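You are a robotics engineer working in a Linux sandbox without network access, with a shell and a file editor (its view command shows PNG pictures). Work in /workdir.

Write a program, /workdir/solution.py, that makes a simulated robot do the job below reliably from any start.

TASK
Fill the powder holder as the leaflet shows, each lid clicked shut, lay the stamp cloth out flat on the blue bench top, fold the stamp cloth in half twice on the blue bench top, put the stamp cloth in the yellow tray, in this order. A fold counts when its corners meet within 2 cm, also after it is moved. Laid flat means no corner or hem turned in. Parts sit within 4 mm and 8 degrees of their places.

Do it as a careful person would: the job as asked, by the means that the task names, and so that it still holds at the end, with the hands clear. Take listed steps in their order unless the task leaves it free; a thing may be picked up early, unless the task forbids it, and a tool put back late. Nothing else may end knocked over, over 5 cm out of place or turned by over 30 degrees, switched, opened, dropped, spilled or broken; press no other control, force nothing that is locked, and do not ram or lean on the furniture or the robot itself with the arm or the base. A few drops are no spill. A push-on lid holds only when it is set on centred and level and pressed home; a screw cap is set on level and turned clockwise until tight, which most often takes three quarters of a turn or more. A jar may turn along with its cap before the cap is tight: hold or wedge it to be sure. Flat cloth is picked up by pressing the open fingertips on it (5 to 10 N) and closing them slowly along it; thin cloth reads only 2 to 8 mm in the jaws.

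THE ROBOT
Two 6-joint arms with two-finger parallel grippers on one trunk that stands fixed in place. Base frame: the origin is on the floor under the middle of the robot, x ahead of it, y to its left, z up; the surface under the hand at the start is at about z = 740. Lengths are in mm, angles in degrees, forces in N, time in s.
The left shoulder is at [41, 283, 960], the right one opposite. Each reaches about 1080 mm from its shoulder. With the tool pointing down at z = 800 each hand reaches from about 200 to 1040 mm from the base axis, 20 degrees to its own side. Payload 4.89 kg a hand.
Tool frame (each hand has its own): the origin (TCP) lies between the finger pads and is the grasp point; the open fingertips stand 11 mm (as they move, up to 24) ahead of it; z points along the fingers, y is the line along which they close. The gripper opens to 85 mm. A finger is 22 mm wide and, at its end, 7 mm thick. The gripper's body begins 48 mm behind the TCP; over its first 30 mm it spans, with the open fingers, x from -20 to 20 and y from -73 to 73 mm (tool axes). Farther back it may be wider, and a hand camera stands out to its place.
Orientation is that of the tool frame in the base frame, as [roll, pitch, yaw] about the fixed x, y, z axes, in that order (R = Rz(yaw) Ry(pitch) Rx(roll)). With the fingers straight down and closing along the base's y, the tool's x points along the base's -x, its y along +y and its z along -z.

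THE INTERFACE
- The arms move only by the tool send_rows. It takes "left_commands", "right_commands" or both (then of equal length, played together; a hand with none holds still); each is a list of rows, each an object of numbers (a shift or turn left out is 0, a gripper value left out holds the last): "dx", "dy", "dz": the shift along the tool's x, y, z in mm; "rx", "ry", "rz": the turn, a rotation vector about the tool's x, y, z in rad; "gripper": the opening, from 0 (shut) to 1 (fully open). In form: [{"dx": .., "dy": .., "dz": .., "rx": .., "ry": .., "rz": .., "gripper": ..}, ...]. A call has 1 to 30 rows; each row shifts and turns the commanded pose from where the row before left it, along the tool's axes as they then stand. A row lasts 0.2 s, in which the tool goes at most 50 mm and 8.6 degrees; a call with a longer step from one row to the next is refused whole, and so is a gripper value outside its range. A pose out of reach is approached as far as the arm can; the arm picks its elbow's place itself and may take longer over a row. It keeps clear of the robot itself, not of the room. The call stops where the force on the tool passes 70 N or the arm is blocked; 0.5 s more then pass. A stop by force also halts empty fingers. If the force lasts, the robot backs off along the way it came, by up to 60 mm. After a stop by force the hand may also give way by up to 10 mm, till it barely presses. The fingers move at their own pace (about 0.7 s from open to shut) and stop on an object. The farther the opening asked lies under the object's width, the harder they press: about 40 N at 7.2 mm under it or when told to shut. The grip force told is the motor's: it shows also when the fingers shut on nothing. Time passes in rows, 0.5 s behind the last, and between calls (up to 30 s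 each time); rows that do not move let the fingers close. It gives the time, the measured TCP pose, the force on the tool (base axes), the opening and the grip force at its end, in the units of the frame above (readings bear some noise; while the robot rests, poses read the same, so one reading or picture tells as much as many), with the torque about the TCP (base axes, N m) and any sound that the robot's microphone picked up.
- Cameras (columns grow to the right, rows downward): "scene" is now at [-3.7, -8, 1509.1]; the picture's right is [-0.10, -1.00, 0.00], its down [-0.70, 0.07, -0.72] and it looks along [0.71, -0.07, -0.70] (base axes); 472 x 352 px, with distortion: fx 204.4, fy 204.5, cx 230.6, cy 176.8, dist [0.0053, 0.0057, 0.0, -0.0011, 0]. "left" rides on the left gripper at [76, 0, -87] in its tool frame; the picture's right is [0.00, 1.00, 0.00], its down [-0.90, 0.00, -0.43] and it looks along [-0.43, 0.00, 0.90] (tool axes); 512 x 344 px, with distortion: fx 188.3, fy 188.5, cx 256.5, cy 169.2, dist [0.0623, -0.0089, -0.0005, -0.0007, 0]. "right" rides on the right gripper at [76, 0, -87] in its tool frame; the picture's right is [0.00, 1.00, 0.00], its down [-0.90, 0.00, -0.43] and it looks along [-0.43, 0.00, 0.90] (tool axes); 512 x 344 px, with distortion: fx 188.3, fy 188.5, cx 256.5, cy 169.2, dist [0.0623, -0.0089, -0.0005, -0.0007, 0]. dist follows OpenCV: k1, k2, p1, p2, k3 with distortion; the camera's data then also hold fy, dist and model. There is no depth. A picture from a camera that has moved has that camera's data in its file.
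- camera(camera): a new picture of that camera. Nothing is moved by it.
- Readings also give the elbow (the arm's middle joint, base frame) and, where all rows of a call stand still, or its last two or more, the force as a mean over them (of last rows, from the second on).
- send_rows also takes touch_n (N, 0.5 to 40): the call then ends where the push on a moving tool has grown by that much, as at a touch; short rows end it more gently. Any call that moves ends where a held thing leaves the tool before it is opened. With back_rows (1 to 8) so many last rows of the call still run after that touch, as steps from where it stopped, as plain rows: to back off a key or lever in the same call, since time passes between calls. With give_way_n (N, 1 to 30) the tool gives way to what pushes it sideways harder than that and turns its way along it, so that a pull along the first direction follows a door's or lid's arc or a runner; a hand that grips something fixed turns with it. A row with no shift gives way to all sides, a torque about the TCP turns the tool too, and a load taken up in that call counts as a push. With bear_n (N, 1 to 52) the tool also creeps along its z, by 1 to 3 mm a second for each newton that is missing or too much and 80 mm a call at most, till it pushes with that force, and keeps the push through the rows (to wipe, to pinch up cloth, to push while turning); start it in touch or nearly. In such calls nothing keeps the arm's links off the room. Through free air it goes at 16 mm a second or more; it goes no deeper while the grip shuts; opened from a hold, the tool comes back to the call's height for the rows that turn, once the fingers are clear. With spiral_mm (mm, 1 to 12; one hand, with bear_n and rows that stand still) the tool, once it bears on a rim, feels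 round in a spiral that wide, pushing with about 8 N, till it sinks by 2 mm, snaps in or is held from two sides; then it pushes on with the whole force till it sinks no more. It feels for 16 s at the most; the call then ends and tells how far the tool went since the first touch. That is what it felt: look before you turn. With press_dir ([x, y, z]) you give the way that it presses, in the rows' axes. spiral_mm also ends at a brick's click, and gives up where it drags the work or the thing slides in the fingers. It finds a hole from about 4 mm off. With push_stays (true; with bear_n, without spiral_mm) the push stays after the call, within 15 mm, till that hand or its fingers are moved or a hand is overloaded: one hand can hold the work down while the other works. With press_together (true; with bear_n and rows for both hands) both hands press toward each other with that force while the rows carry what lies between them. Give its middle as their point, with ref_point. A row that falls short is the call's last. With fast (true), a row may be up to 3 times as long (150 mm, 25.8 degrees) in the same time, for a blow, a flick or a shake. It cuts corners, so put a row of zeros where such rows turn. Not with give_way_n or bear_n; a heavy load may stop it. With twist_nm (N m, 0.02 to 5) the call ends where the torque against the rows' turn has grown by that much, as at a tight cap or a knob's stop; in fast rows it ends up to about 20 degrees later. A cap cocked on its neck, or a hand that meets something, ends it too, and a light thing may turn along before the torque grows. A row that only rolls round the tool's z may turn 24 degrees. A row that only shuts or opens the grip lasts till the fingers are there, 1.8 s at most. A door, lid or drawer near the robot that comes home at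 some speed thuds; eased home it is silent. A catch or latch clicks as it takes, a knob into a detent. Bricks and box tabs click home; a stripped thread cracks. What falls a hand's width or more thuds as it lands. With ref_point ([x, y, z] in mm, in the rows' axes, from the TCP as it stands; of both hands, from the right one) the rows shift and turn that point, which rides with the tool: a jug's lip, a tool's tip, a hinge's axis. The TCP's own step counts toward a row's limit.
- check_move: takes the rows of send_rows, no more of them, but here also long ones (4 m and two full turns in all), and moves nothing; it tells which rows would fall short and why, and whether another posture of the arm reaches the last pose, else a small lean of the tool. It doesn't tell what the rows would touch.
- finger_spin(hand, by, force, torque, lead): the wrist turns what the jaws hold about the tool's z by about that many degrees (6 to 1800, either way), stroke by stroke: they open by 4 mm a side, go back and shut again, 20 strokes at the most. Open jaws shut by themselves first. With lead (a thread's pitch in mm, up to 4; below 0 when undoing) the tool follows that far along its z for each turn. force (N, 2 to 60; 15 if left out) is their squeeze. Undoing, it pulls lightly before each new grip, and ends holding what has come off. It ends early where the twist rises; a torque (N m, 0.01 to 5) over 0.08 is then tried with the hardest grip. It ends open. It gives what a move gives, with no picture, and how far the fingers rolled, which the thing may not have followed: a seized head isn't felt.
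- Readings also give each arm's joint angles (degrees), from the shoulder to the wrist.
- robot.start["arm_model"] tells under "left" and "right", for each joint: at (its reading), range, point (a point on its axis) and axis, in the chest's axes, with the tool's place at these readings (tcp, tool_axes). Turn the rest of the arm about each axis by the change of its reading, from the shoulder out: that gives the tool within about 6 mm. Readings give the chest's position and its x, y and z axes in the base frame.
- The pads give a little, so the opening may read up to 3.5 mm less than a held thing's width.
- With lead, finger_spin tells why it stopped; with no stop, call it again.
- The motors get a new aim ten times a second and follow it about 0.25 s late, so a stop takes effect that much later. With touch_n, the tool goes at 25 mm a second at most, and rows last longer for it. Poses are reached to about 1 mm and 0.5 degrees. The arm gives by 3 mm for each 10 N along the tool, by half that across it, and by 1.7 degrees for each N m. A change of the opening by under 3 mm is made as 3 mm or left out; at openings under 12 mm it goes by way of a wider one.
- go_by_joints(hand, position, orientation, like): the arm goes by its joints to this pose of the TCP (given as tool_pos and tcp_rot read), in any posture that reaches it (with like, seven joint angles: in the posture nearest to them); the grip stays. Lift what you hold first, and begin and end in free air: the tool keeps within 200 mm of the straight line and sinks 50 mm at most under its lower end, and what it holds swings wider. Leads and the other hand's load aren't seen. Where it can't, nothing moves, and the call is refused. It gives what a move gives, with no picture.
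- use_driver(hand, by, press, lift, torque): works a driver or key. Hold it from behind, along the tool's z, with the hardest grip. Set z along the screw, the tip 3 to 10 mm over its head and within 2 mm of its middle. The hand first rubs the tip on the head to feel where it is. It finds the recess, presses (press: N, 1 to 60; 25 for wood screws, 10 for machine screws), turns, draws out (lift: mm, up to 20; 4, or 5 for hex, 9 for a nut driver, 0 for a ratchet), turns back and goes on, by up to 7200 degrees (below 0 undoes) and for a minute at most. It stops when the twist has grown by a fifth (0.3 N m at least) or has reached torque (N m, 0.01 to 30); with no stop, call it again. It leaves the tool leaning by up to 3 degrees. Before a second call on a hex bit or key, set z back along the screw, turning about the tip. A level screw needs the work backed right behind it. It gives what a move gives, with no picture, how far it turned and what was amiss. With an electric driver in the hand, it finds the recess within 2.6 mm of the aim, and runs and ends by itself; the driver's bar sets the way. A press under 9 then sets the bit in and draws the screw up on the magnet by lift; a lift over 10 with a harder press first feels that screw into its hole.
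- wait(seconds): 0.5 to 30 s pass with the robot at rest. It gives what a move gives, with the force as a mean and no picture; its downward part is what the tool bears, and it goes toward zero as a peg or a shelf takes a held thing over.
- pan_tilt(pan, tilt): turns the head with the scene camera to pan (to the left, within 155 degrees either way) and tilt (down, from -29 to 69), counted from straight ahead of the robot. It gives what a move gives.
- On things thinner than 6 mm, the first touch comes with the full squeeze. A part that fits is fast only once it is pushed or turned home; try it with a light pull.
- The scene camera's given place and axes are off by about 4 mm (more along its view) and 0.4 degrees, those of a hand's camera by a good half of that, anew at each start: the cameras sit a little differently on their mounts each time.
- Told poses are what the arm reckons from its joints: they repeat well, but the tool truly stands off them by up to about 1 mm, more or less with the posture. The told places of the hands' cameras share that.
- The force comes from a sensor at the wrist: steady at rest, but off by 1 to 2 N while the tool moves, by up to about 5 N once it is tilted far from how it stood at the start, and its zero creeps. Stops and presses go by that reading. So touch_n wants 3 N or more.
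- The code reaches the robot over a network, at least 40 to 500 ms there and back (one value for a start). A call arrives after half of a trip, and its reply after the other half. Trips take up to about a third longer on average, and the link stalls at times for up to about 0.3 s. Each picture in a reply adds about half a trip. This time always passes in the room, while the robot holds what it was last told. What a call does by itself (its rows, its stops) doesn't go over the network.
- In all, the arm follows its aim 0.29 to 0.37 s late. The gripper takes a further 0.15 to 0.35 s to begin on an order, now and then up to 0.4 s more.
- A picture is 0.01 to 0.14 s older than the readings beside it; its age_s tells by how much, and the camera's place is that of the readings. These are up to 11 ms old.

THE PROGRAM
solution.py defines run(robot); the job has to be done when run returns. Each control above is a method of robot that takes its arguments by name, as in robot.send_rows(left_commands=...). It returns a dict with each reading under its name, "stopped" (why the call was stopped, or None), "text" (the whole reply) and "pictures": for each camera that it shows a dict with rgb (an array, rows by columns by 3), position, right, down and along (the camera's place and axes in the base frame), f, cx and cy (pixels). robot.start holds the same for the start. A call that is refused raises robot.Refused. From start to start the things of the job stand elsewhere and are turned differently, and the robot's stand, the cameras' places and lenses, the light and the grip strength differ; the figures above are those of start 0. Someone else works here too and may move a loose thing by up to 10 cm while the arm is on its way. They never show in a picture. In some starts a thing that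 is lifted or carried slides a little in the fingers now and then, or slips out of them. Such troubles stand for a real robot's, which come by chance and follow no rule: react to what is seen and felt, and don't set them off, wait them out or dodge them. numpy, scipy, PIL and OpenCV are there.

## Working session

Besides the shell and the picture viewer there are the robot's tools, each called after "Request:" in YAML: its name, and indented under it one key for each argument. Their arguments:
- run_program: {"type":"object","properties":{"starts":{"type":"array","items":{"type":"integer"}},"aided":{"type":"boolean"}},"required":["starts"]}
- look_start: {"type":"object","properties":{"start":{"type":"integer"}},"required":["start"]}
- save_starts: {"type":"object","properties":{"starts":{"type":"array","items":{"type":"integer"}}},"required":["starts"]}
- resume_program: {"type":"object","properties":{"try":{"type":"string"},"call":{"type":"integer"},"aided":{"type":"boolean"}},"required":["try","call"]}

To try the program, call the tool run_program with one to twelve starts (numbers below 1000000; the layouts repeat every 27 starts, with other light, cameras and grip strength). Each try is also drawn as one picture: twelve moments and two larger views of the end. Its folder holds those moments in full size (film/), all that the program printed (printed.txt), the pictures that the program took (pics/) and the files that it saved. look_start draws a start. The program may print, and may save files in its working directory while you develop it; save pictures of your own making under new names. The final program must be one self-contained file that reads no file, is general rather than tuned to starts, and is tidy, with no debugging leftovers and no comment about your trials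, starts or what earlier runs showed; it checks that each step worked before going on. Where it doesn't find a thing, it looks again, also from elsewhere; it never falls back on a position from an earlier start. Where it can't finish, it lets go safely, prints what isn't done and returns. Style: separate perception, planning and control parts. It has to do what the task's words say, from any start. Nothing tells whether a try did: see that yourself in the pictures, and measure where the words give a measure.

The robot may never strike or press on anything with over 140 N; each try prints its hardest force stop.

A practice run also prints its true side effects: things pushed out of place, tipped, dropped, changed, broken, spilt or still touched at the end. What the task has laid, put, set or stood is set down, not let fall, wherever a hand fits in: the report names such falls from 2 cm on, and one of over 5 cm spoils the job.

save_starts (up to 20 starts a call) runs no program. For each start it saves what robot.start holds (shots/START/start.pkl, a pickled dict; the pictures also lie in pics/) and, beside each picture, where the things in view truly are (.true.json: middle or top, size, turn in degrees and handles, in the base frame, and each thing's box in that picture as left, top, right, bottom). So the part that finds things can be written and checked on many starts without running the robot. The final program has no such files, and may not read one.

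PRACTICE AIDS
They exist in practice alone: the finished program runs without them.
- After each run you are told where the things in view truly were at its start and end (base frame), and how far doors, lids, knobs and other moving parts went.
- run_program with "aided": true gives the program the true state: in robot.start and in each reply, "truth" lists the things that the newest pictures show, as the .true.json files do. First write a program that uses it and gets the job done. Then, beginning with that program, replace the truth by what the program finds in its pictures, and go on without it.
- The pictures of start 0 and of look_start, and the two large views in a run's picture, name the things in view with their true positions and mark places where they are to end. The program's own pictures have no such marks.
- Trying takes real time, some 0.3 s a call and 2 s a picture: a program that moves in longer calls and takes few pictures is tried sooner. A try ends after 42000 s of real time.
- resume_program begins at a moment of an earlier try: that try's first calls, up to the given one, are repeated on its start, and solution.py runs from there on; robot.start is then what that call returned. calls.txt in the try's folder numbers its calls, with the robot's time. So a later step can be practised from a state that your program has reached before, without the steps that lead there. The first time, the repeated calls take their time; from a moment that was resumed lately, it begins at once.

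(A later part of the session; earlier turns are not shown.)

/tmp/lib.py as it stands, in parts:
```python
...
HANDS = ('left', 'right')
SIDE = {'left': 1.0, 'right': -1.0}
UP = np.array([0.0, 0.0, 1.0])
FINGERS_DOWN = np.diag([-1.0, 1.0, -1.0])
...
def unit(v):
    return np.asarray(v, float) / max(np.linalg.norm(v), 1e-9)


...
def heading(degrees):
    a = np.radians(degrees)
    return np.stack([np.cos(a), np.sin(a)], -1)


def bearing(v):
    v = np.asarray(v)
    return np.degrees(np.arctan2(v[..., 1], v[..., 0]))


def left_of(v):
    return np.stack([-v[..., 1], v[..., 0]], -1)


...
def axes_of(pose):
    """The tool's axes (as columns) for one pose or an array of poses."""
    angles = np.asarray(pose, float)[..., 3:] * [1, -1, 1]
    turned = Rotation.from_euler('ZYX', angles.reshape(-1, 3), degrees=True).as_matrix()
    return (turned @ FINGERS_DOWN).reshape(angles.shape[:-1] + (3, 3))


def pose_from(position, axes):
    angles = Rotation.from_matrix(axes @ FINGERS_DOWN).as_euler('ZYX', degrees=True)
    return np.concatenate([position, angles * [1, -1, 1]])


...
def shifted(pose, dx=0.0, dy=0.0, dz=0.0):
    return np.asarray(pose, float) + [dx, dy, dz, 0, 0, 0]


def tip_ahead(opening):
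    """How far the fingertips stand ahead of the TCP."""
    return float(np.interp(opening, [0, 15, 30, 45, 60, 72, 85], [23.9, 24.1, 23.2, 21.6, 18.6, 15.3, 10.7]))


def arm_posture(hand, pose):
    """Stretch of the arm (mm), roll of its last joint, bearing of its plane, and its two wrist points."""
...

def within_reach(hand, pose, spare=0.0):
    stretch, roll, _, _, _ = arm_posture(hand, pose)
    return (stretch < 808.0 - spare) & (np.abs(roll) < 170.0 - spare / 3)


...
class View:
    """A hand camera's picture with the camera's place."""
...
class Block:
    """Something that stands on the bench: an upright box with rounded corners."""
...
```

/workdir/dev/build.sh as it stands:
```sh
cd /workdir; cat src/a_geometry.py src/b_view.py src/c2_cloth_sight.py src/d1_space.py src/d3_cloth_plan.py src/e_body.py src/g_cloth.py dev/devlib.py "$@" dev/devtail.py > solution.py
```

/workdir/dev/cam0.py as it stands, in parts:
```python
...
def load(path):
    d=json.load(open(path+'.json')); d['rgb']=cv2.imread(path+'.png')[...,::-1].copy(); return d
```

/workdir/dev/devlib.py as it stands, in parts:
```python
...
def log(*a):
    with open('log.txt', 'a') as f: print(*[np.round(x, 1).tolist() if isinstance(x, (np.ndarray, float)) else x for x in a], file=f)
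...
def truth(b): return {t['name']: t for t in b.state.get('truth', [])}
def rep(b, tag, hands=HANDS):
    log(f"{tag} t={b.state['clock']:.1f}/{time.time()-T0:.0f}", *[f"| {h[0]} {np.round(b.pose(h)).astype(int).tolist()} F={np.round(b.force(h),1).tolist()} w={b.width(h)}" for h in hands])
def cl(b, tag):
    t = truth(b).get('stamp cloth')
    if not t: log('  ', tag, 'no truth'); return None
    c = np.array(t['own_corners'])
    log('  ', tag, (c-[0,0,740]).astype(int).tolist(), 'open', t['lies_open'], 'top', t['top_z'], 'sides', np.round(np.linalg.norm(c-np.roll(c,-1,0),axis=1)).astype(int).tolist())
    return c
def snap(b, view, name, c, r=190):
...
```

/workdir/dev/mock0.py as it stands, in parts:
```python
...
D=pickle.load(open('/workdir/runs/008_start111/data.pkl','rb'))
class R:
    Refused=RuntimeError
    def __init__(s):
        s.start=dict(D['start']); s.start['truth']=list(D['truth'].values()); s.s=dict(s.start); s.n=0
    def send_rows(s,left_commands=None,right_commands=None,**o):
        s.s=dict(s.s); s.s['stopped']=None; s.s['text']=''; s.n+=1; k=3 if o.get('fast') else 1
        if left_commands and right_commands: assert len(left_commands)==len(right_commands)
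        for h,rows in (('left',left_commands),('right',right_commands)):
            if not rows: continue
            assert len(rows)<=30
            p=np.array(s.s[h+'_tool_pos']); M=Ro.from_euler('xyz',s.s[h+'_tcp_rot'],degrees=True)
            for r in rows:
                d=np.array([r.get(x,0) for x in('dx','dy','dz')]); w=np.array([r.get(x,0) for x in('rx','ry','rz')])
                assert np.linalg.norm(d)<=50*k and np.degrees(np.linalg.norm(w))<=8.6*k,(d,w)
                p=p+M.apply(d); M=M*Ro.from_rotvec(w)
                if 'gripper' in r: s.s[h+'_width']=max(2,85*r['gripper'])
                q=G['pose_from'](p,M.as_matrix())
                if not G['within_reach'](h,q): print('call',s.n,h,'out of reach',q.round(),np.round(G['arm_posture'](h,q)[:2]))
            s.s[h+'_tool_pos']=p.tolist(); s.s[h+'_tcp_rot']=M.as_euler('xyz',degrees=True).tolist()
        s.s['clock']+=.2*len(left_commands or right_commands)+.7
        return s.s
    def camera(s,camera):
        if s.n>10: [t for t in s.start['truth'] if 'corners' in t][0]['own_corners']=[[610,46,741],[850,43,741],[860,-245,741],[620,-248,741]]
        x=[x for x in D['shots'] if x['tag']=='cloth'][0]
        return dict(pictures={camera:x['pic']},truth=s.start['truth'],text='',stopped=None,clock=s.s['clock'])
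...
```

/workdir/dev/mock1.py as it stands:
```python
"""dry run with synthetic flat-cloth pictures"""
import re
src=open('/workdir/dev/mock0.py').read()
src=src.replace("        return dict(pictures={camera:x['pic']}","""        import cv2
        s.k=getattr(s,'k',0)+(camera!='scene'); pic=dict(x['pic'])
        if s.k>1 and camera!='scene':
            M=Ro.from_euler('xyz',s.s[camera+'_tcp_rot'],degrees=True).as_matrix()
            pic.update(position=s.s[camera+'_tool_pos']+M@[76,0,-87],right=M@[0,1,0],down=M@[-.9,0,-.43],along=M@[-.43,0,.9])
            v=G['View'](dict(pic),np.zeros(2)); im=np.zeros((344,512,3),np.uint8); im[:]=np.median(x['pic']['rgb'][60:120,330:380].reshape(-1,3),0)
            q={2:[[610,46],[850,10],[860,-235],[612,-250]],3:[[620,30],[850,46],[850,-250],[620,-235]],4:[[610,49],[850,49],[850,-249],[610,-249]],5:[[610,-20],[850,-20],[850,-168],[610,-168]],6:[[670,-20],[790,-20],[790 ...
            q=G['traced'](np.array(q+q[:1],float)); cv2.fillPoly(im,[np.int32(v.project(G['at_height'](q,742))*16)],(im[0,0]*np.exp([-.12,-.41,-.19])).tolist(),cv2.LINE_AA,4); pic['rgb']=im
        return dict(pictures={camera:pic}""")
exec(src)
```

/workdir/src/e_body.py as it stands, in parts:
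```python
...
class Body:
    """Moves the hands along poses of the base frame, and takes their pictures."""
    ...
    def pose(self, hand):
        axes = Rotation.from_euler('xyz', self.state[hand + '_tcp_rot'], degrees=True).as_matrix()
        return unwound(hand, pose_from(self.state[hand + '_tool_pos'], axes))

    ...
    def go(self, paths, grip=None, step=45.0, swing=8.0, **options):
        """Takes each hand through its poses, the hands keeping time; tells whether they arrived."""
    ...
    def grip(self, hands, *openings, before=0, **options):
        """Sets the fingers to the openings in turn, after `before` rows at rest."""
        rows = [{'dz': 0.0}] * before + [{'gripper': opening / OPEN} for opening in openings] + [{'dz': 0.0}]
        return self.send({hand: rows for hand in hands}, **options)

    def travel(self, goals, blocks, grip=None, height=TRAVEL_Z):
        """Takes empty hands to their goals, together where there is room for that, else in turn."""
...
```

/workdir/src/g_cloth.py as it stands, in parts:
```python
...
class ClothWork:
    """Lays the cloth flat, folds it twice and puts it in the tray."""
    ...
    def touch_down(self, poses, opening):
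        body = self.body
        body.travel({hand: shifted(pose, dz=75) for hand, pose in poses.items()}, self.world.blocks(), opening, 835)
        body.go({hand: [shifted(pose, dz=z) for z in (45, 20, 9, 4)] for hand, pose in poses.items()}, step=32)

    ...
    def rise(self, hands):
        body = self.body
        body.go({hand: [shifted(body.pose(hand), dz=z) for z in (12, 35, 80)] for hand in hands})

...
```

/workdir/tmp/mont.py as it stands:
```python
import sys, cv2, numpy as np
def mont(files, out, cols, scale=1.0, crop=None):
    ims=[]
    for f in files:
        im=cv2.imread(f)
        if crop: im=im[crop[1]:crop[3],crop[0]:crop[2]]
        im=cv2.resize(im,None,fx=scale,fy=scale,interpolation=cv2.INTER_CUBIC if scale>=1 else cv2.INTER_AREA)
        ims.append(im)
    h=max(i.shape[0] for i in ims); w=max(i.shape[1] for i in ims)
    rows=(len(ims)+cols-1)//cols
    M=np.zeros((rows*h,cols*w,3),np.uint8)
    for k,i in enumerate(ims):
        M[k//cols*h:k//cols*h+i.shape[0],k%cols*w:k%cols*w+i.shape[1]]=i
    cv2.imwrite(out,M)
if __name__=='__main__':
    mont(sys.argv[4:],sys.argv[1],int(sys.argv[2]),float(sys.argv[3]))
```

```bash
cd /workdir && cat > dev/lab.py <<'E'
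class W:
    def __init__(s, T):
        s.T = T; s.front = T['blue bench top']['top'][0] - 269
        s.cloth = type('c', (), dict(centre=np.array(T['stamp cloth']['centre'][:2])))
    def cloth_line(s): return -100
    def blocks(s):
        H, Y = s.T['powder holder'], s.T['yellow tray']
        return [Block(H['centre'], 758, (161, 37), H['yaw']), Block(Y['centre'], 762, (100, 105), Y['yaw'])]
N = [0]
_look = ClothWork.look; _pinch = ClothWork.pinch
def blook(self, hand):
    p = self.robot.camera(camera=hand); self.state = dict(self.state, truth=p.get('truth', []))
    self.view = View(p['pictures'][hand], self.cast[hand]); self.cast[hand] = self.view.cast; self.pic = p['pictures'][hand]
    return self.view
Body.look = blook
def look(self, hand=None):
    c = _look(self, hand); b = self.body; name = f'{N[0]:02d}'; N[0] += 1
    snap(b, b.view, name, c.centre); pickle.dump(dict(pic=b.pic, cast=b.view.cast, truth=truth(b)), open(f'top_{name}.pkl', 'wb'))
    c.true = cl(b, name); log('      seen %.3f' % c.spread, np.linalg.norm(np.roll(c.tips, -1, 0) - c.tips, axis=1).round(), 't', b.state['clock'])
    return c
ClothWork.look = look
def pinch(self, poses, opening):
    r = _pinch(self, poses, opening); rep(self.body, 'pinched', poses); return r
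ClothWork.pinch = pinch
def setup(robot):
    b = Body(robot)
    if 'left_tool_pos' not in b.state: b.state = robot.wait(seconds=0.5)
    T = truth(b)
    T.setdefault('yellow tray', dict(centre=[786, -443, 751], yaw=-94)); T.setdefault('powder holder', dict(centre=[988, -119, 749], yaw=-109))
    T.setdefault('blue bench top', dict(top=[869, -75, 740])); T.setdefault('stamp cloth', dict(centre=[730, -90, 745]))
    w = W(T); return b, w, ClothWork(b, w), T
def face_pose(hand, tip, pitch, splay=6.0, turn=0.0):
    s = SIDE[hand]
    axes = axes_of([0, 0, 0, turn - 90 * s, 0, s * pitch]) @ FINGERS_DOWN @ axes_of([0, 0, 0, 0, splay, 0])
    return pose_from(np.asarray(tip, float) - 24 * axes[:, 2], axes)
def near_side(c):
    k = np.argmin([(c.corners[i] + c.corners[(i + 1) % 4])[0] for i in range(4)])
    return c.corners[[k, (k + 1) % 4, (k + 3) % 4, (k + 2) % 4]]  # near left, near right, far left, far right
def face_grip(b, tips, splay=6.0):
    hs = list(tips)
    b.go({h: [face_pose(h, tips[h] + [-70, 0, 150], 20, 12), face_pose(h, tips[h] + [-70, 0, 90], 55, 12), face_pose(h, tips[h] + [-55, 0, 0], 90, splay)] for h in hs}, grip=44, step=50, swing=14)
    b.go({h: [face_pose(h, tips[h] + [x, 0, 0], 90, splay) for x in (-20, -6, 0)] for h in hs}, step=20, touch_n=None) if 0 else b.go({h: [face_pose(h, tips[h] + [x, 0, 0], 90, splay) for x in (-20, -6, 0)] for h in hs}, step=20)
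    b.grip(hs, 0); rep(b, 'face grip', hs)
E
cat > dev/f1.py <<'E'
def run(robot):
    b, w, job, T = setup(robot); F = w.front
    c = job.look(); q = near_side(c)
    along = unit(q[2] + q[3] - q[0] - q[1]); across = left_of(along)
    pts = np.array([q[0] + along * 62 - across * 24, q[1] + along * 62 + across * 22]); m = pts.mean(0); half = np.linalg.norm(pts[0] - pts[1]) / 2
    ends = np.array([[F - 29 + 62, m[1] + half], [F - 29 + 62, m[1] - half]])
    P = {h: face_pose(h, [*p, 741], 0, 8) for h, p in zip(HANDS, pts)}
    job.touch_down({h: shifted(p, dz=3) for h, p in P.items()}, 0); b.grip(HANDS, before=3, bear_n=4); rep(b, 'pressed')
    b.go({h: shifted(b.pose(h), *(e - p)) for h, p, e in zip(HANDS, pts, ends)}, step=5, bear_n=4); rep(b, 'slid'); log('moved', ends - pts); job.rise(HANDS)
    c = job.look(); q = near_side(c); log('fig', q)
    tips = {'left': np.array([F - 4, q[0, 1] - 22, 742]), 'right': np.array([F - 4, q[1, 1] + 14, 742])}
    tab = F - 4 - q[:2, 0]; log('tab', tab)
    b.travel({h: face_pose(h, tips[h] + [-70, 0, 150], 20, 12) for h in HANDS}, [], 44)
    face_grip(b, tips); cl(b, 'gripped')
    paths = {}
    for k, h in enumerate(HANDS):
        goal = np.array([q[2 + k, 0] - 2 - (tab[k] - 2), tips[h][1] + q[2 + k, 1] - q[k, 1], 750]); d = goal - tips[h]
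        paths[h] = [face_pose(h, tips[h] + d * (1 - np.cos(a)) / 2 + UP * 0.42 * d[0] * np.sin(a), max(0, 90 - np.degrees(a))) for a in np.radians(np.arange(15, 181, 15))]
    b.go({h: p[:6] for h, p in paths.items()}, step=16); rep(b, 'apex'); cl(b, 'apex'); robot.camera(camera='scene')
    b.go({h: p[6:] for h, p in paths.items()}, step=14); rep(b, 'down'); cl(b, 'down')
    b.grip(HANDS, 16); cl(b, 'open')
    b.go({h: [shifted(b.pose(h), 12, 0, 3), shifted(b.pose(h), 30, 0, 8), shifted(b.pose(h), 36, 0, 60)] for h in HANDS}, step=8)
    c = job.look('right')
    # slide and twist the pack
    m = c.corners.mean(0); P = {'right': np.array([*m, 741 + tip_ahead(70) + 4, 100, 0, 0])}
    job.touch_down(P, 70); b.grip(['right'], before=3, bear_n=5); cl(b, 'pressed')
    b.go({'right': shifted(b.pose('right'), -60, 0, 0)}, step=6, bear_n=5); cl(b, 'slid')
    b.go({'right': b.pose('right') - [0, 0, 0, 90, 0, 0]}, swing=6, bear_n=5); cl(b, 'turn 90')
    b.go({'right': b.pose('right') - [0, 0, 0, 90, 0, 0]}, swing=6, bear_n=5); cl(b, 'turn 180'); job.rise(['right'])
    job.near = m - [60, 0]; c = job.look('right')
E
bash dev/build.sh dev/lab.py dev/f1.py && sed -i 's/^class R:/class R:\n    def wait(s,seconds): return s.s/' dev/mock0.py && sed 's/s.k=getattr(s,.k.,0)+(camera!=.scene.)/s.k=getattr(s,"k",4)+(camera!="scene")/; s/6:\[\[670,-20\],\[790,-20\],\[790,-168\],\[670,-168\]\]/6:[[571,-20],[811,-20],[811,-168],[571,-168]],7:[[690,-20],[811,-20],[811,-168],[690,-168]],8:[[630,-20],[751,-20],[751,-168],[630,-168]]/; s/np.zeros(2)); im/np.zeros(2)); im/' dev/mock1.py > dev/mock2.py && python3 dev/mock2.py 381 3000 | cut -c1-200
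```

```text
calls 24 clock 55.40000000000001
   00 [[732, -82, 2], [814, -104, 1], [791, -271, 6], [588, -231, 16]] open 0.4 top 784.0 sides [85, 169, 207, 208]
      seen 0.503 [237.0, 147.0, 237.0, 147.0] t 2.3
pressed t=8.4/0 | l [672, -40, 772, -90, 8, 0] F=[0.0, 0.0, 0.0] w=2 | r [672, -150, 772, 90, 8, 0] F=[0.0, 0.0, 0.0] w=2
slid t=10.7/0 | l [633, -40, 772, -90, 8, 0] F=[0.0, 0.0, 0.0] w=2 | r [633, -150, 772, 90, 8, 0] F=[0.0, 0.0, 0.0] w=2
moved [[-38.7, 0.0], [-39.1, -0.0]]
   01 [[732, -82, 2], [814, -104, 1], [791, -271, 6], [588, -231, 16]] open 0.4 top 784.0 sides [85, 169, 207, 208]
      seen 0.504 [239.0, 147.0, 240.0, 147.0] t 15.1
fig [[570.9, -19.1], [570.9, -168.4], [811.9, -19.1], [811.9, -169.3]]
tab [25.1, 25.1]
face grip t=22.9/0 | l [572, -39, 742, -96, 0, 90] F=[0.0, 0.0, 0.0] w=2 | r [572, -157, 742, 96, 0, -90] F=[0.0, 0.0, 0.0] w=2
   gripped [[732, -82, 2], [814, -104, 1], [791, -271, 6], [588, -231, 16]] open 0.4 top 784.0 sides [85, 169, 207, 208]
apex t=26.0/0 | l [691, -39, 850, -90, 6, 0] F=[0.0, 0.0, 0.0] w=2 | r [691, -157, 850, 90, 6, 0] F=[0.0, 0.0, 0.0] w=2
   apex [[732, -82, 2], [814, -104, 1], [791, -271, 6], [588, -231, 16]] open 0.4 top 784.0 sides [85, 169, 207, 208]
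down t=29.1/0 | l [787, -39, 774, -90, 6, 0] F=[0.0, 0.0, 0.0] w=2 | r [787, -158, 774, 90, 6, 0] F=[0.0, 0.0, 0.0] w=2
   down [[610, 46, 1], [850, 43, 1], [860, -245, 1], [620, -248, 1]] open 0.4 top 784.0 sides [240, 288, 240, 294]
   open [[610, 46, 1], [850, 43, 1], [860, -245, 1], [620, -248, 1]] open 0.4 top 784.0 sides [240, 288, 240, 294]
   02 [[610, 46, 1], [850, 43, 1], [860, -245, 1], [620, -248, 1]] open 0.4 top 784.0 sides [240, 288, 240, 294]
      seen 0.258 [147.0, 120.0, 147.0, 120.0] t 36.4
   pressed [[610, 46, 1], [850, 43, 1], [860, -245, 1], [620, -248, 1]] open 0.4 top 784.0 sides [240, 288, 240, 294]
   slid [[610, 46, 1], [850, 43, 1], [860, -245, 1], [620, -248, 1]] open 0.4 top 784.0 sides [240, 288, 240, 294]
   turn 90 [[610, 46, 1], [850, 43, 1], [860, -245, 1], [620, -248, 1]] open 0.4 top 784.0 sides [240, 288, 240, 294]
   turn 180 [[610, 46, 1], [850, 43, 1], [860, -245, 1], [620, -248, 1]] open 0.4 top 784.0 sides [240, 288, 240, 294]
   03 [[610, 46, 1], [850, 43, 1], [860, -245, 1], [620, -248, 1]] open 0.4 top 784.0 sides [240, 288, 240, 294]
      seen 0.253 [147.0, 119.0, 147.0, 118.0] t 55.4
END real 0.8
```

Request:
resume_program:
  try: "012_start381"
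  call: 24
  aided: true

```text
start 381: the program ran to its end; ended at 138 s after 29 calls; force stops 0; side effects: none; picture: runs/013_start381/film.png
truly, at the start (base frame, mm): powder holder middle [988.0, -119.0, 749.0], turned -109.0 degrees; champagne powder jar middle [879.0, 239.0, 757.0], turned 128.0 degrees; white powder jar middle [758.0, 338.0, 757.0], turned -137.0 degrees; teal powder jar middle [647.0, 134.0, 757.0], turned 59.0 degrees; ruby powder jar middle [745.0, 462.0, 757.0], turned 150.0 degrees; anti static dabber middle [818.0, 246.0, 776.0], turned -10.0 degrees; powder brush middle [890.0, 327.0, 776.0], turned -151.0 degrees; gold jar lid middle [666.0, 384.0, 746.0], turned -114.0 degrees; white jar lid middle [777.0, 105.0, 746.0], turned 163.0 degrees; teal jar lid middle [674.0, 243.0, 746.0], turned 117.0 degrees; red jar lid middle [746.0, 202.0, 746.0], turned -180.0 degrees; stamp cloth middle [724.0, -159.0, 755.0], its own corners [[732.0, -82.0, 742.0], [814.0, -104.0, 741.0], [791.0, -271.0, 746.0], [588.0, -231.0, 756.0]], 38% lying open; blue bench top top [869.0, -75.0, 740.0], turned -90.0 degrees; cloth tray top [786.0, -443.0, 744.0], turned -94.0 degrees; yellow tray middle [786.0, -443.0, 751.0], turned -94.0 degrees
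truly, at the end (base frame, mm): powder holder middle [988.0, -119.0, 749.0], turned -109.0 degrees; champagne powder jar middle [879.0, 239.0, 757.0], turned 128.0 degrees; white powder jar middle [758.0, 338.0, 757.0], turned -137.0 degrees; teal powder jar middle [647.0, 134.0, 757.0], turned 59.0 degrees; ruby powder jar middle [745.0, 462.0, 757.0], turned 150.0 degrees; anti static dabber middle [818.0, 246.0, 776.0], turned -10.0 degrees; powder brush middle [890.0, 327.0, 776.0], turned -151.0 degrees; gold jar lid middle [666.0, 384.0, 746.0], turned -114.0 degrees; white jar lid middle [777.0, 105.0, 746.0], turned 163.0 degrees; teal jar lid middle [674.0, 243.0, 746.0], turned 117.0 degrees; red jar lid middle [746.0, 202.0, 746.0], turned -180.0 degrees; stamp cloth middle [652.0, -92.0, 729.0], its own corners [[756.0, -13.0, 741.0], [592.0, -30.0, 666.0], [574.0, -28.0, 669.0], [759.0, -19.0, 743.0]], 38% lying open; blue bench top top [869.0, -75.0, 740.0], turned -90.0 degrees; cloth tray top [786.0, -443.0, 744.0], turned -94.0 degrees
```

```bash
cd /workdir; cat > tmp/show.sh <<'E'
sed -E 's/ t=[^|]*//; s/, /,/g; s/ open 0\.[0-9]//' $1/log.txt | cut -c1-${2:-170}
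E
bash tmp/show.sh runs/013_start381; python3 tmp/mont.py tmp/a.png 4 1 runs/013_start381/top_*.png; ls runs/013_start381/film
```

```text
   00 [[610,-155,2],[853,-137,1],[854,-139,14],[614,-159,2]] top 755.0 sides [244,13,241,6]
      seen 0.521 [246.0,145.0,251.0,144.0] t 77.3
pressed| l [661,-36,767,-90,8,0] F=[-0.1,0.3,3.7] w=0.0 | r [673,-144,768,90,8,0] F=[0.2,-0.3,2.9] w=0.0
slid| l [634,-36,767,-90,8,0] F=[2.0,0.6,3.9] w=0.0 | r [633,-145,768,90,8,0] F=[1.7,-0.2,4.3] w=0.0
moved [[-27.5,0.4],[-40.0,-0.4]]
   01 [[571,-149,-4],[815,-157,1],[816,-159,13],[574,-154,-1]] top 755.0 sides [244,12,242,7]
      seen 0.517 [252.0,143.0,245.0,146.0] t 91.7
fig [[572.3,-13.3],[575.5,-163.6],[822.2,-17.8],[822.3,-165.2]]
tab [23.7,20.5]
   ! 98.0 ['right hand out of reach,approached as far as the arm can: row 6 (row 6: joint 4 at its end (1 is at the shoulder); short by 12.0 mm and 4.0 degrees)']
   ! 98.9 ['right hand out of reach,approached as far as the arm can: row 1 (row 1: joint 4 at its end (1 is at the shoulder); short by 12.0 mm and 4.0 degrees)']
face grip| l [524,-32,768,-97,2,81] F=[0.1,-1.7,2.5] w=0.0 | r [515,-152,787,97,3,-75] F=[1.0,3.3,2.1] w=0.0
   gripped [[571,-149,-4],[815,-157,1],[816,-159,13],[574,-154,-1]] top 755.0 sides [244,12,242,7]
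apex| l [696,-35,856,-90,6,0] F=[0.5,0.0,-0.1] w=0.0 | r [698,-152,856,90,6,0] F=[0.3,0.0,0.4] w=0.0
   apex [[571,-149,-4],[815,-157,1],[816,-159,13],[574,-154,-1]] top 755.0 sides [244,12,242,7]
down| l [800,-38,774,-90,6,0] F=[0.5,0.3,0.2] w=0.0 | r [803,-154,773,90,6,0] F=[0.5,0.1,0.5] w=0.0
   down [[571,-149,-4],[815,-157,1],[817,-159,12],[574,-154,-1]] top 755.0 sides [244,11,243,7]
   open [[571,-149,-4],[815,-157,1],[818,-160,7],[574,-154,-1]] top 755.0 sides [244,7,244,7]
   02 [[571,-149,-4],[815,-157,1],[817,-159,13],[574,-154,-1]] top 755.0 sides [244,12,243,7]
      seen 0.518 [251.0,143.0,247.0,145.0] t 116.6
   pressed [[571,-149,-4],[815,-157,1],[817,-159,12],[574,-154,-1]] top 755.0 sides [244,11,243,7]
   slid [[575,-151,-75],[756,-157,1],[758,-159,13],[574,-153,-72]] top 754.0 sides [196,12,203,4]
   turn 90 [[568,26,-20],[582,-208,-9],[572,-211,2],[571,29,-13]] top 755.0 sides [235,15,240,8]
   turn 180 [[756,-13,1],[582,-31,-73],[566,-32,-66],[759,-18,3]] top 751.0 sides [190,17,205,6]
   03 [[756,-13,1],[592,-30,-74],[574,-28,-71],[759,-19,3]] top 751.0 sides [181,18,199,7]
      seen 0.383 [180.0,144.0,180.0,132.0] t 137.7
END real 902.6
00_0s.png
01_20s.png
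02_27s.png
03_39s.png
04_62s.png
05_76s.png
06_82s.png
07_96s.png
08_105s.png
09_120s.png
10_129s.png
11_138s.png
```

View /workdir/tmp/a.png

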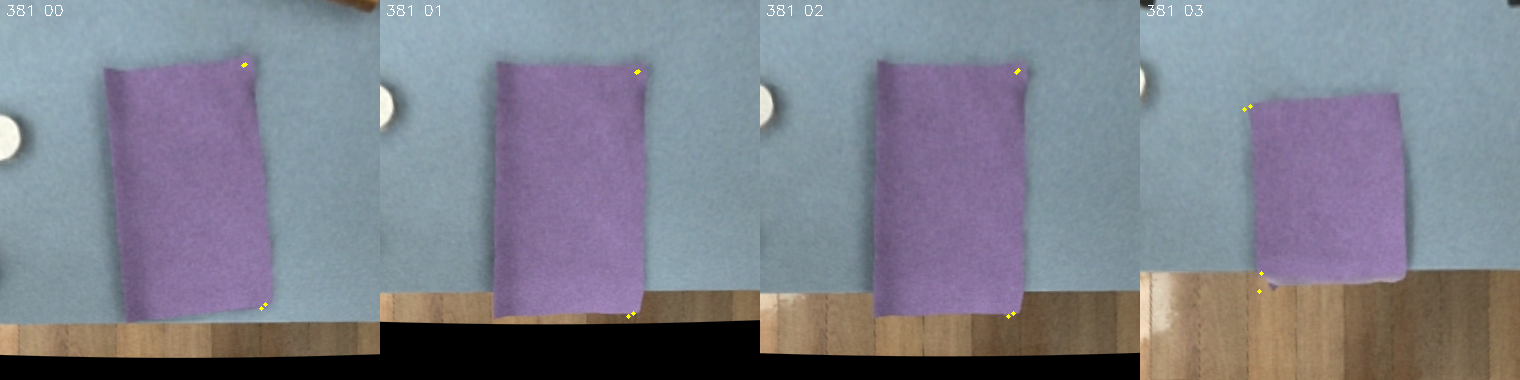

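```bash
cd /workdir
cat > /tmp/t.py <<'E'
exec(open('/tmp/lib.py').read())
import pickle
np.set_printoptions(suppress=True, precision=1)
S=pickle.load(open('/workdir/shots/0/start.pkl','rb'))
for j in S['arm_model']['right']['joints'] if 'joints' in S['arm_model']['right'] else S['arm_model']['right'].items(): print(j)
print(arm_posture('right',[515,-152,787,97,3,-75]))
E
python3 /tmp/t.py; grep -n "98\.\|9[5-9]\.[0-9] s" runs/013_start381/calls.txt
```

```text
('at', [-4.54, 8.37, 0.0, 93.27, 101.65, 89.94, -4.63])
('range', [[-170.0, 170.0], [-95.0, 112.0], [0.0, 0.0], [2.0, 164.0], [-66.0, 273.0], [-170.0, 170.0], [-175.0, 175.0]])
('point', [[60.0, -420.0, 0.0], [70.9, -282.4, 0.0], [70.9, -282.4, 0.0], [122.2, -417.9, 420.5], [505.0, -448.3, 341.4], [515.0, -321.7, 341.4], [614.7, -329.5, 241.4]])
('axis', [[0.0, 0.0, 1.0], [0.0791, 0.9969, 0.0], [0.0, 0.0, 0.0], [0.0791, 0.9969, 0.0], [-0.0791, -0.9969, 0.0], [-0.9969, 0.0791, -0.0003], [0.0003, 0.001, -1.0]])
('slides', [False, False, False, False, False, False, False])
('tcp', [614.8, -329.3, 99.4])
('tool_axes', [[-1.0, -0.0017, -0.0003], [-0.0017, 1.0, 0.001], [0.0003, 0.001, -1.0]])
(np.float64(339.8179710801364), np.float64(83.08054250404945), np.float64(22.265812175419587), array([ 258.7, -193.8,  753.2]), array([ 283.4, -183.7,  849.5]))
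34:34 95.9 s send_rows
35:35 98.0 s send_rows
36:36 98.9 s send_rows
```

```bash
cd /workdir && python3 - <<'E'
p='src/a_geometry.py'; s=open(p).read()
s=s.replace('''def within_reach(hand, pose, spare=0.0):
    stretch, roll, _, _, _ = arm_posture(hand, pose)
    return (stretch < 808.0 - spare) & (np.abs(roll) < 170.0 - spare / 3)
''','''def wrist_bend(hand, pose):
    """The reading of the first wrist joint, which grows as the fingers point ahead close to the robot."""
    stretch, _, plane, inner, outer = arm_posture(hand, pose)
    chord = np.arccos(np.clip((inner[..., 2] - 960.0) / stretch, -1, 1))
    forearm = chord + np.arccos(np.clip((stretch ** 2 + 392.0 ** 2 - 425.0 ** 2) / (2 * 392.0 * stretch), -1, 1))
    link = outer - inner
    return np.degrees(forearm + np.arctan2(link[..., 2], (link[..., :2] * heading(plane)).sum(-1)))


def within_reach(hand, pose, spare=0.0):
    stretch, roll, _, _, _ = arm_posture(hand, pose)
    return (stretch < 808.0 - spare) & (np.abs(roll) < 170.0 - spare / 3) & (wrist_bend(hand, pose) < 265.0)
''')
open(p,'w').write(s)
E
cat src/a_geometry.py src/b_view.py src/d1_space.py > /tmp/lib.py && cat > /tmp/t.py <<'E'
exec(open('/tmp/lib.py').read())
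def face_pose(hand, tip, pitch, splay=6.0, turn=0.0):
    s = SIDE[hand]
    axes = axes_of([0, 0, 0, turn - 90 * s, 0, s * pitch]) @ FINGERS_DOWN @ axes_of([0, 0, 0, 0, splay, 0])
    return pose_from(np.asarray(tip, float) - 24 * axes[:, 2], axes)
print(wrist_bend('right',[515,-152,787,97,3,-75]), wrist_bend('right',[614.8,-329.2,1059.6,0,0,0]))
for splay in (-15,0,7):
  print('splay',splay)
  for y in (-200,-150,-100,-60,0,60):
    print(y,[[int(wrist_bend('right',face_pose('right',[x,y,742],p,splay))) for p in (90,75,65,55,45)] for x in (596,565)])
E
python3 /tmp/t.py
```

```text
272.64293241596937 101.60479477320197
splay -15
-200 [[275, 257, 243, 228, 210], [279, 261, 246, 230, 213]]
-150 [[270, 250, 235, 220, 203], [273, 252, 238, 222, 205]]
-100 [[264, 242, 227, 211, 196], [266, 244, 229, 213, 197]]
-60 [[259, 236, 220, 205, 189], [261, 237, 221, 206, 190]]
0 [[251, 226, 210, 195, 180], [253, 227, 210, 195, 181]]
60 [[243, 216, 199, 184, 171], [245, 216, 199, 184, 171]]
splay 0
-200 [[284, 269, 256, 240, 222], [288, 273, 260, 244, 226]]
-150 [[279, 263, 249, 234, 217], [282, 266, 253, 238, 220]]
-100 [[273, 256, 243, 228, 211], [276, 259, 245, 230, 214]]
-60 [[268, 251, 237, 222, 207], [271, 253, 239, 225, 209]]
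0 [[260, 242, 229, 214, 199], [263, 244, 230, 216, 201]]
60 [[253, 234, 220, 206, 192], [255, 235, 221, 207, 193]]
splay 7
-200 [[287, 273, 260, 244, 226], [292, 277, 265, 249, 231]]
-150 [[282, 267, 254, 239, 222], [286, 271, 258, 243, 226]]
-100 [[276, 261, 248, 233, 217], [280, 264, 251, 237, 220]]
-60 [[272, 256, 243, 229, 213], [275, 259, 246, 231, 216]]
0 [[264, 248, 235, 221, 206], [267, 250, 237, 223, 209]]
60 [[257, 240, 227, 213, 199], [259, 242, 229, 215, 201]]
```

```bash
cd /workdir && python3 - <<'E'
s=open('dev/lab.py').read()
s=s[:s.index('def face_grip')]+'''PITCH = 65
def face_grip(b, tips, splay=6.0, opening=50):
    hs = list(tips)
    b.travel({h: face_pose(h, tips[h] + [-70, 0, 130], 20, splay + 4) for h in hs}, [], opening)
    b.go({h: [face_pose(h, tips[h] + [-60, 0, 60], 50, splay + 2), face_pose(h, tips[h] + [-48, 0, 8], PITCH, splay)] for h in hs}, step=50, swing=12)
    b.go({h: [face_pose(h, tips[h] + [x, 0, 0], PITCH, splay) for x in (-24, -6, 0)] for h in hs}, step=20)
    b.grip(hs, 0); rep(b, 'face grip', hs)
def shove(job, start, end, turn, hand='right', opening=70, yaw=0):
    b = job.body
    job.touch_down({hand: np.array([*start, 741 + tip_ahead(opening) + 4, yaw + 15 * -SIDE[hand] - turn / 2, 0, 0])}, opening); b.grip([hand], before=3, bear_n=5)
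    b.go({hand: b.pose(hand) + [*(np.array(end) - start), 0, turn, 0, 0]}, step=8, swing=7, bear_n=5); job.rise([hand]); job.near = np.array(end, float)
def carry_fold(job, c, F, insets=(22, 14), short=4, splay=6):
    b = job.body; q = near_side(c); log('fig', q)
    tips = {'left': np.array([F - 4, q[0, 1] - insets[0], 742]), 'right': np.array([F - 4, q[1, 1] + insets[1], 742])}
    tab = F - 4 - q[:2, 0]; log('tab', tab)
    face_grip(b, tips, splay); cl(b, 'gripped')
    paths = {}
    for k, h in enumerate(HANDS):
        goal = np.array([q[2 + k, 0] - tab[k] - short, tips[h][1] + q[2 + k, 1] - q[k, 1], 750]); d = goal - tips[h]
        paths[h] = [face_pose(h, tips[h] + d * (1 - np.cos(a)) / 2 + UP * 0.42 * d[0] * np.sin(a), PITCH * max(0, 1 - a / 1.57), splay) for a in np.radians(np.arange(15, 181, 15))]
    b.go({h: p[:6] for h, p in paths.items()}, step=16); rep(b, 'apex'); cl(b, 'apex')
    b.go({h: p[6:] for h, p in paths.items()}, step=14); rep(b, 'down'); cl(b, 'down')
    b.grip(HANDS, 16); cl(b, 'open')
    b.go({h: [shifted(b.pose(h), 12, 0, 3), shifted(b.pose(h), 30, 0, 8), shifted(b.pose(h), 36, 0, 60)] for h in HANDS}, step=8)
    job.near = (q[2] + q[3]) / 2 - [60, 0]
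def to_tray(job, c, F, Y, across):
    b = job.body; q = near_side(c); log('fig', q); tip = np.array([F - 4, q[0, 1] + across * (q[1, 1] - q[0, 1]), 743]); off = c.corners.mean(0) - tip[:2]
    face_grip(b, {'right': tip}, 0); cl(b, 'gripped'); L = q[2:, 0].mean() - tip[0]
    b.go({'right': [face_pose('right', tip + [L * (1 - np.cos(a)) * .9, 0, L * np.sin(a) * .95], PITCH * (1 - a / 1.571), 0) for a in np.radians([15, 30, 50, 70, 90])] + [face_pose('right', tip + [L * .9, 0, L + 55], 0, 0)]}, step=15); rep(b, 'up', ['right']); cl(b, 'up')
    turn = (Y['yaw'] + 45) % 90 - 45; u = heading(turn); end = np.array(Y['centre'][:2]) - off[0] * u - off[1] * left_of(u)
    b.go({'right': face_pose('right', [*(end + u * (L + 4)), 743 + L + 55], 0, 0, turn)}, step=22); cl(b, 'over')
    b.go({'right': [face_pose('right', [*(end + u * (L + 4)), 752 + L], 0, 0, turn)] + [face_pose('right', [*(end + u * L * (1 - np.cos(a))), 754 + (L - 10) * np.sin(a)], 55 * (1 - a / 1.571), 0, turn) for a in np.radians([80, 65, 50, 35, 20, 10, 0])]}, step=12); cl(b, 'in'); rep(b, 'in', ['right'])
    b.go({'right': shifted(b.pose('right'), 0, 0, 4)}, grip=16); b.grip(['right'], 16); cl(b, 'open')
    p = b.pose('right'); b.go({'right': [shifted(p, *(-axes_of(p)[:, 2] * d)) for d in (36, 90)]}, step=10); job.near = np.array(Y['centre'][:2])
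'''
open('dev/lab.py','w').write(s)
s=open('dev/f1.py').read()
s=s[:s.index('    c = job.look(); q = near_side(c); log')]+'''    carry_fold(job, job.look(), F)
    c = job.look('right'); q = near_side(c); m = c.corners.mean(0); half = np.linalg.norm(q[2:].mean(0) - m)
    shove(job, m, [F - 30 + half, -80], 180 - bearing(left_of(q[3] - q[2])))
    c = job.look('right')
    to_tray(job, c, F, T['yellow tray'], 0.4)
    job.look('right')
'''
open('dev/f1.py','w').write(s)
E
sed -i 's/8:\[\[630,-20\],\[751,-20\],\[751,-168\],\[630,-168\]\]/8:[[570,-20],[691,-20],[691,-168],[570,-168]]/' dev/mock2.py
bash dev/build.sh dev/lab.py dev/f1.py && python3 dev/mock2.py 381 6000 | grep -v sides| cut -c1-200
```

```text
calls 33 clock 78.1
      seen 0.503 [237.0, 147.0, 237.0, 147.0] t 2.3
pressed t=8.4/0 | l [672, -40, 772, -90, 8, 0] F=[0.0, 0.0, 0.0] w=2 | r [672, -150, 772, 90, 8, 0] F=[0.0, 0.0, 0.0] w=2
slid t=10.7/0 | l [633, -40, 772, -90, 8, 0] F=[0.0, 0.0, 0.0] w=2 | r [633, -150, 772, 90, 8, 0] F=[0.0, 0.0, 0.0] w=2
moved [[-38.7, 0.0], [-39.1, -0.0]]
      seen 0.504 [239.0, 147.0, 240.0, 147.0] t 15.1
fig [[570.9, -19.1], [570.9, -168.4], [811.9, -19.1], [811.9, -169.3]]
tab [25.1, 25.1]
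face grip t=22.5/1 | l [574, -39, 752, -95, 3, 65] F=[0.0, 0.0, 0.0] w=2 | r [574, -157, 752, 95, 3, -65] F=[0.0, 0.0, 0.0] w=2
apex t=25.6/1 | l [689, -39, 848, -90, 6, 0] F=[0.0, 0.0, 0.0] w=2 | r [689, -157, 848, 90, 6, 0] F=[0.0, 0.0, 0.0] w=2
down t=28.7/1 | l [783, -39, 774, -90, 6, 0] F=[0.0, 0.0, 0.0] w=2 | r [783, -158, 774, 90, 6, 0] F=[0.0, 0.0, 0.0] w=2
      seen 0.257 [147.0, 120.0, 147.0, 120.0] t 36.0
      seen 0.256 [147.0, 120.0, 147.0, 120.0] t 50.8
fig [[569.4, -19.0], [568.3, -169.0], [691.5, -19.0], [691.5, -169.0]]
face grip t=57.4/1 | r [574, -79, 753, 90, 0, -65] F=[0.0, 0.0, 0.0] w=2
up t=61.5/1 | r [682, -79, 918, 90, 0, 0] F=[0.0, 0.0, 0.0] w=2
in t=71.1/1 | r [733, -424, 768, 86, 0, -55] F=[0.0, 0.0, 0.0] w=2
      seen 0.242 [139.0, 120.0, 139.0, 120.0] t 78.1
END real 1.4
```

Request:
resume_program:
  try: "012_start381"
  call: 24
  aided: true

```text
start 381: the program ran to its end; ended at 162 s after 38 calls; force stops 0; side effects: none; picture: runs/014_start381/film.png
truly, at the start (base frame, mm): powder holder middle [988.0, -119.0, 749.0], turned -109.0 degrees; champagne powder jar middle [879.0, 239.0, 757.0], turned 128.0 degrees; white powder jar middle [758.0, 338.0, 757.0], turned -137.0 degrees; teal powder jar middle [647.0, 134.0, 757.0], turned 59.0 degrees; ruby powder jar middle [745.0, 462.0, 757.0], turned 150.0 degrees; anti static dabber middle [818.0, 246.0, 776.0], turned -10.0 degrees; powder brush middle [890.0, 327.0, 776.0], turned -151.0 degrees; gold jar lid middle [666.0, 384.0, 746.0], turned -114.0 degrees; white jar lid middle [777.0, 105.0, 746.0], turned 163.0 degrees; teal jar lid middle [674.0, 243.0, 746.0], turned 117.0 degrees; red jar lid middle [746.0, 202.0, 746.0],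 turned -180.0 degrees; stamp cloth middle [724.0, -159.0, 755.0], its own corners [[732.0, -82.0, 742.0], [814.0, -104.0, 741.0], [791.0, -271.0, 746.0], [588.0, -231.0, 756.0]], 38% lying open; blue bench top top [869.0, -75.0, 740.0], turned -90.0 degrees; cloth tray top [786.0, -443.0, 744.0], turned -94.0 degrees; yellow tray middle [786.0, -443.0, 751.0], turned -94.0 degrees
truly, at the end (base frame, mm): powder holder middle [988.0, -119.0, 749.0], turned -109.0 degrees; champagne powder jar middle [879.0, 239.0, 757.0], turned 128.0 degrees; white powder jar middle [758.0, 338.0, 757.0], turned -137.0 degrees; teal powder jar middle [647.0, 134.0, 757.0], turned 59.0 degrees; ruby powder jar middle [745.0, 462.0, 757.0], turned 150.0 degrees; anti static dabber middle [818.0, 246.0, 776.0], turned -10.0 degrees; powder brush middle [890.0, 327.0, 776.0], turned -151.0 degrees; gold jar lid middle [666.0, 384.0, 746.0], turned -114.0 degrees; white jar lid middle [777.0, 105.0, 746.0], turned 163.0 degrees; teal jar lid middle [674.0, 243.0, 746.0], turned 117.0 degrees; red jar lid middle [746.0, 202.0, 746.0], turned -180.0 degrees; stamp cloth middle [800.0, -418.0, 752.0], its own corners [[717.0, -363.0, 746.0], [866.0, -336.0, 775.0], [865.0, -350.0, 788.0], [707.0, -369.0, 745.0]], 31% lying open; blue bench top top [869.0, -75.0, 740.0], turned -90.0 degrees; cloth tray top [786.0, -443.0, 744.0], turned -94.0 degrees; yellow tray middle [786.0, -443.0, 751.0], turned -94.0 degrees; powder leaflet middle [1036.0, 312.0, 873.0], turned -89.0 degrees
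```

```bash
cd /workdir; bash tmp/show.sh runs/014_start381; python3 tmp/mont.py tmp/a.png 5 1 runs/014_start381/top_*.png; ls runs/014_start381/film; cat runs/014_start381/calls.txt | sed -n 25,50p | tr '\n' ';'
```

```text
   00 [[610,-155,2],[853,-137,1],[854,-139,14],[614,-159,2]] top 755.0 sides [244,13,241,6]
      seen 0.521 [246.0,146.0,252.0,144.0] t 77.3
pressed| l [661,-35,767,-90,8,0] F=[-0.4,0.4,4.3] w=0.0 | r [673,-144,767,90,8,0] F=[-0.1,-0.4,4.7] w=0.0
slid| l [634,-35,767,-90,8,0] F=[2.1,0.2,4.2] w=0.0 | r [634,-145,768,90,8,0] F=[1.9,0.3,4.6] w=0.0
moved [[-27.8,0.3],[-39.7,-0.3]]
   01 [[572,-150,-4],[816,-155,1],[817,-156,13],[575,-155,-1]] top 755.0 sides [244,12,242,7]
      seen 0.517 [253.0,142.0,246.0,145.0] t 91.6
fig [[571.7,-14.2],[575.8,-164.4],[821.8,-15.5],[822.5,-163.2]]
tab [24.3,20.2]
face grip| l [574,-34,754,-95,3,65] F=[-1.1,-1.9,5.1] w=2.5 | r [574,-153,754,95,2,-66] F=[-0.5,3.0,4.7] w=2.5
   gripped [[574,-150,13],[813,-154,1],[814,-155,14],[576,-154,13]] top 758.0 sides [239,13,238,4]
apex| l [695,-34,852,-90,6,0] F=[0.6,0.2,-0.7] w=2.5 | r [698,-152,853,90,6,0] F=[0.6,0.0,-0.2] w=2.5
   apex [[698,-148,114],[813,-154,1],[814,-154,14],[699,-153,109]] top 854.0 sides [161,13,149,7]
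down| l [794,-35,774,-90,6,0] F=[0.6,0.2,0.9] w=2.5 | r [798,-152,774,90,6,0] F=[0.4,0.2,2.6] w=2.5
   down [[797,-148,35],[814,-154,1],[816,-156,8],[798,-153,30]] top 775.0 sides [38,8,29,7]
   open [[803,-147,38],[815,-153,1],[817,-156,9],[803,-151,33]] top 778.0 sides [39,9,28,6]
   02 [[836,-151,5],[815,-154,1],[817,-157,5],[836,-155,4]] top 760.0 sides [22,5,19,4]
      seen 0.283 [144.0,131.0,151.0,124.0] t 115.1
   03 [[577,-15,1],[599,-12,1],[596,-9,4],[577,-13,-1]] top 759.0 sides [22,5,20,3]
      seen 0.278 [147.0,127.0,143.0,129.0] t 130.9
fig [[577.9,-12.0],[576.4,-164.3],[708.1,-11.8],[710.4,-162.2]]
face grip| r [575,-73,755,90,0,-66] F=[2.2,3.5,7.7] w=2.5
   gripped [[575,-15,12],[598,-12,1],[595,-9,6],[575,-14,9]] top 758.0 sides [26,7,21,3]
up| r [699,-73,932,90,0,0] F=[-0.1,-0.3,0.1] w=2.5
   up [[696,-15,187],[599,-12,1],[596,-12,13],[694,-13,188]] top 929.0 sides [210,12,201,3]
   over [[859,-374,191],[862,-325,29],[860,-333,46],[858,-373,191]] top 933.0 sides [169,19,150,1]
   in [[719,-368,23],[866,-333,34],[865,-346,48],[710,-376,13]] top 788.0 sides [152,19,162,16]
in| r [721,-423,775,86,0,-55] F=[2.8,1.9,20.3] w=2.5
   open [[716,-368,13],[866,-335,34],[865,-349,48],[709,-374,12]] top 788.0 sides [155,20,162,9]
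   04 [[717,-363,6],[866,-336,35],[865,-350,48],[707,-369,5]] top 788.0 sides [154,19,165,12]
      seen 0.330 [116.0,176.0,177.0,134.0] t 161.6
END real 635.6
00_76s.png
01_82s.png
02_87s.png
03_96s.png
04_101s.png
05_107s.png
06_121s.png
07_129s.png
08_136s.png
09_144s.png
10_154s.png
11_162s.png
25 77.3 s send_rows;26 77.4 s camera;27 81.7 s send_rows;28 83.2 s send_rows;29 84.7 s send_rows;30 87.0 s send_rows;31 88.4 s send_rows;32 91.6 s send_rows;33 91.7 s camera;34 95.7 s send_rows;35 97.4 s send_rows;36 98.9 s send_rows;37 100.8 s send_rows;38 103.9 s send_rows;39 107.0 s send_rows;40 108.8 s send_rows;41 111.9 s send_rows;42 115.1 s send_rows;43 115.2 s camera;44 118.2 s send_rows;45 119.7 s send_rows;46 121.2 s send_rows;47 127.3 s send_rows;48 128.6 s send_rows;49 130.9 s send_rows;50 131.0 s camera;
```

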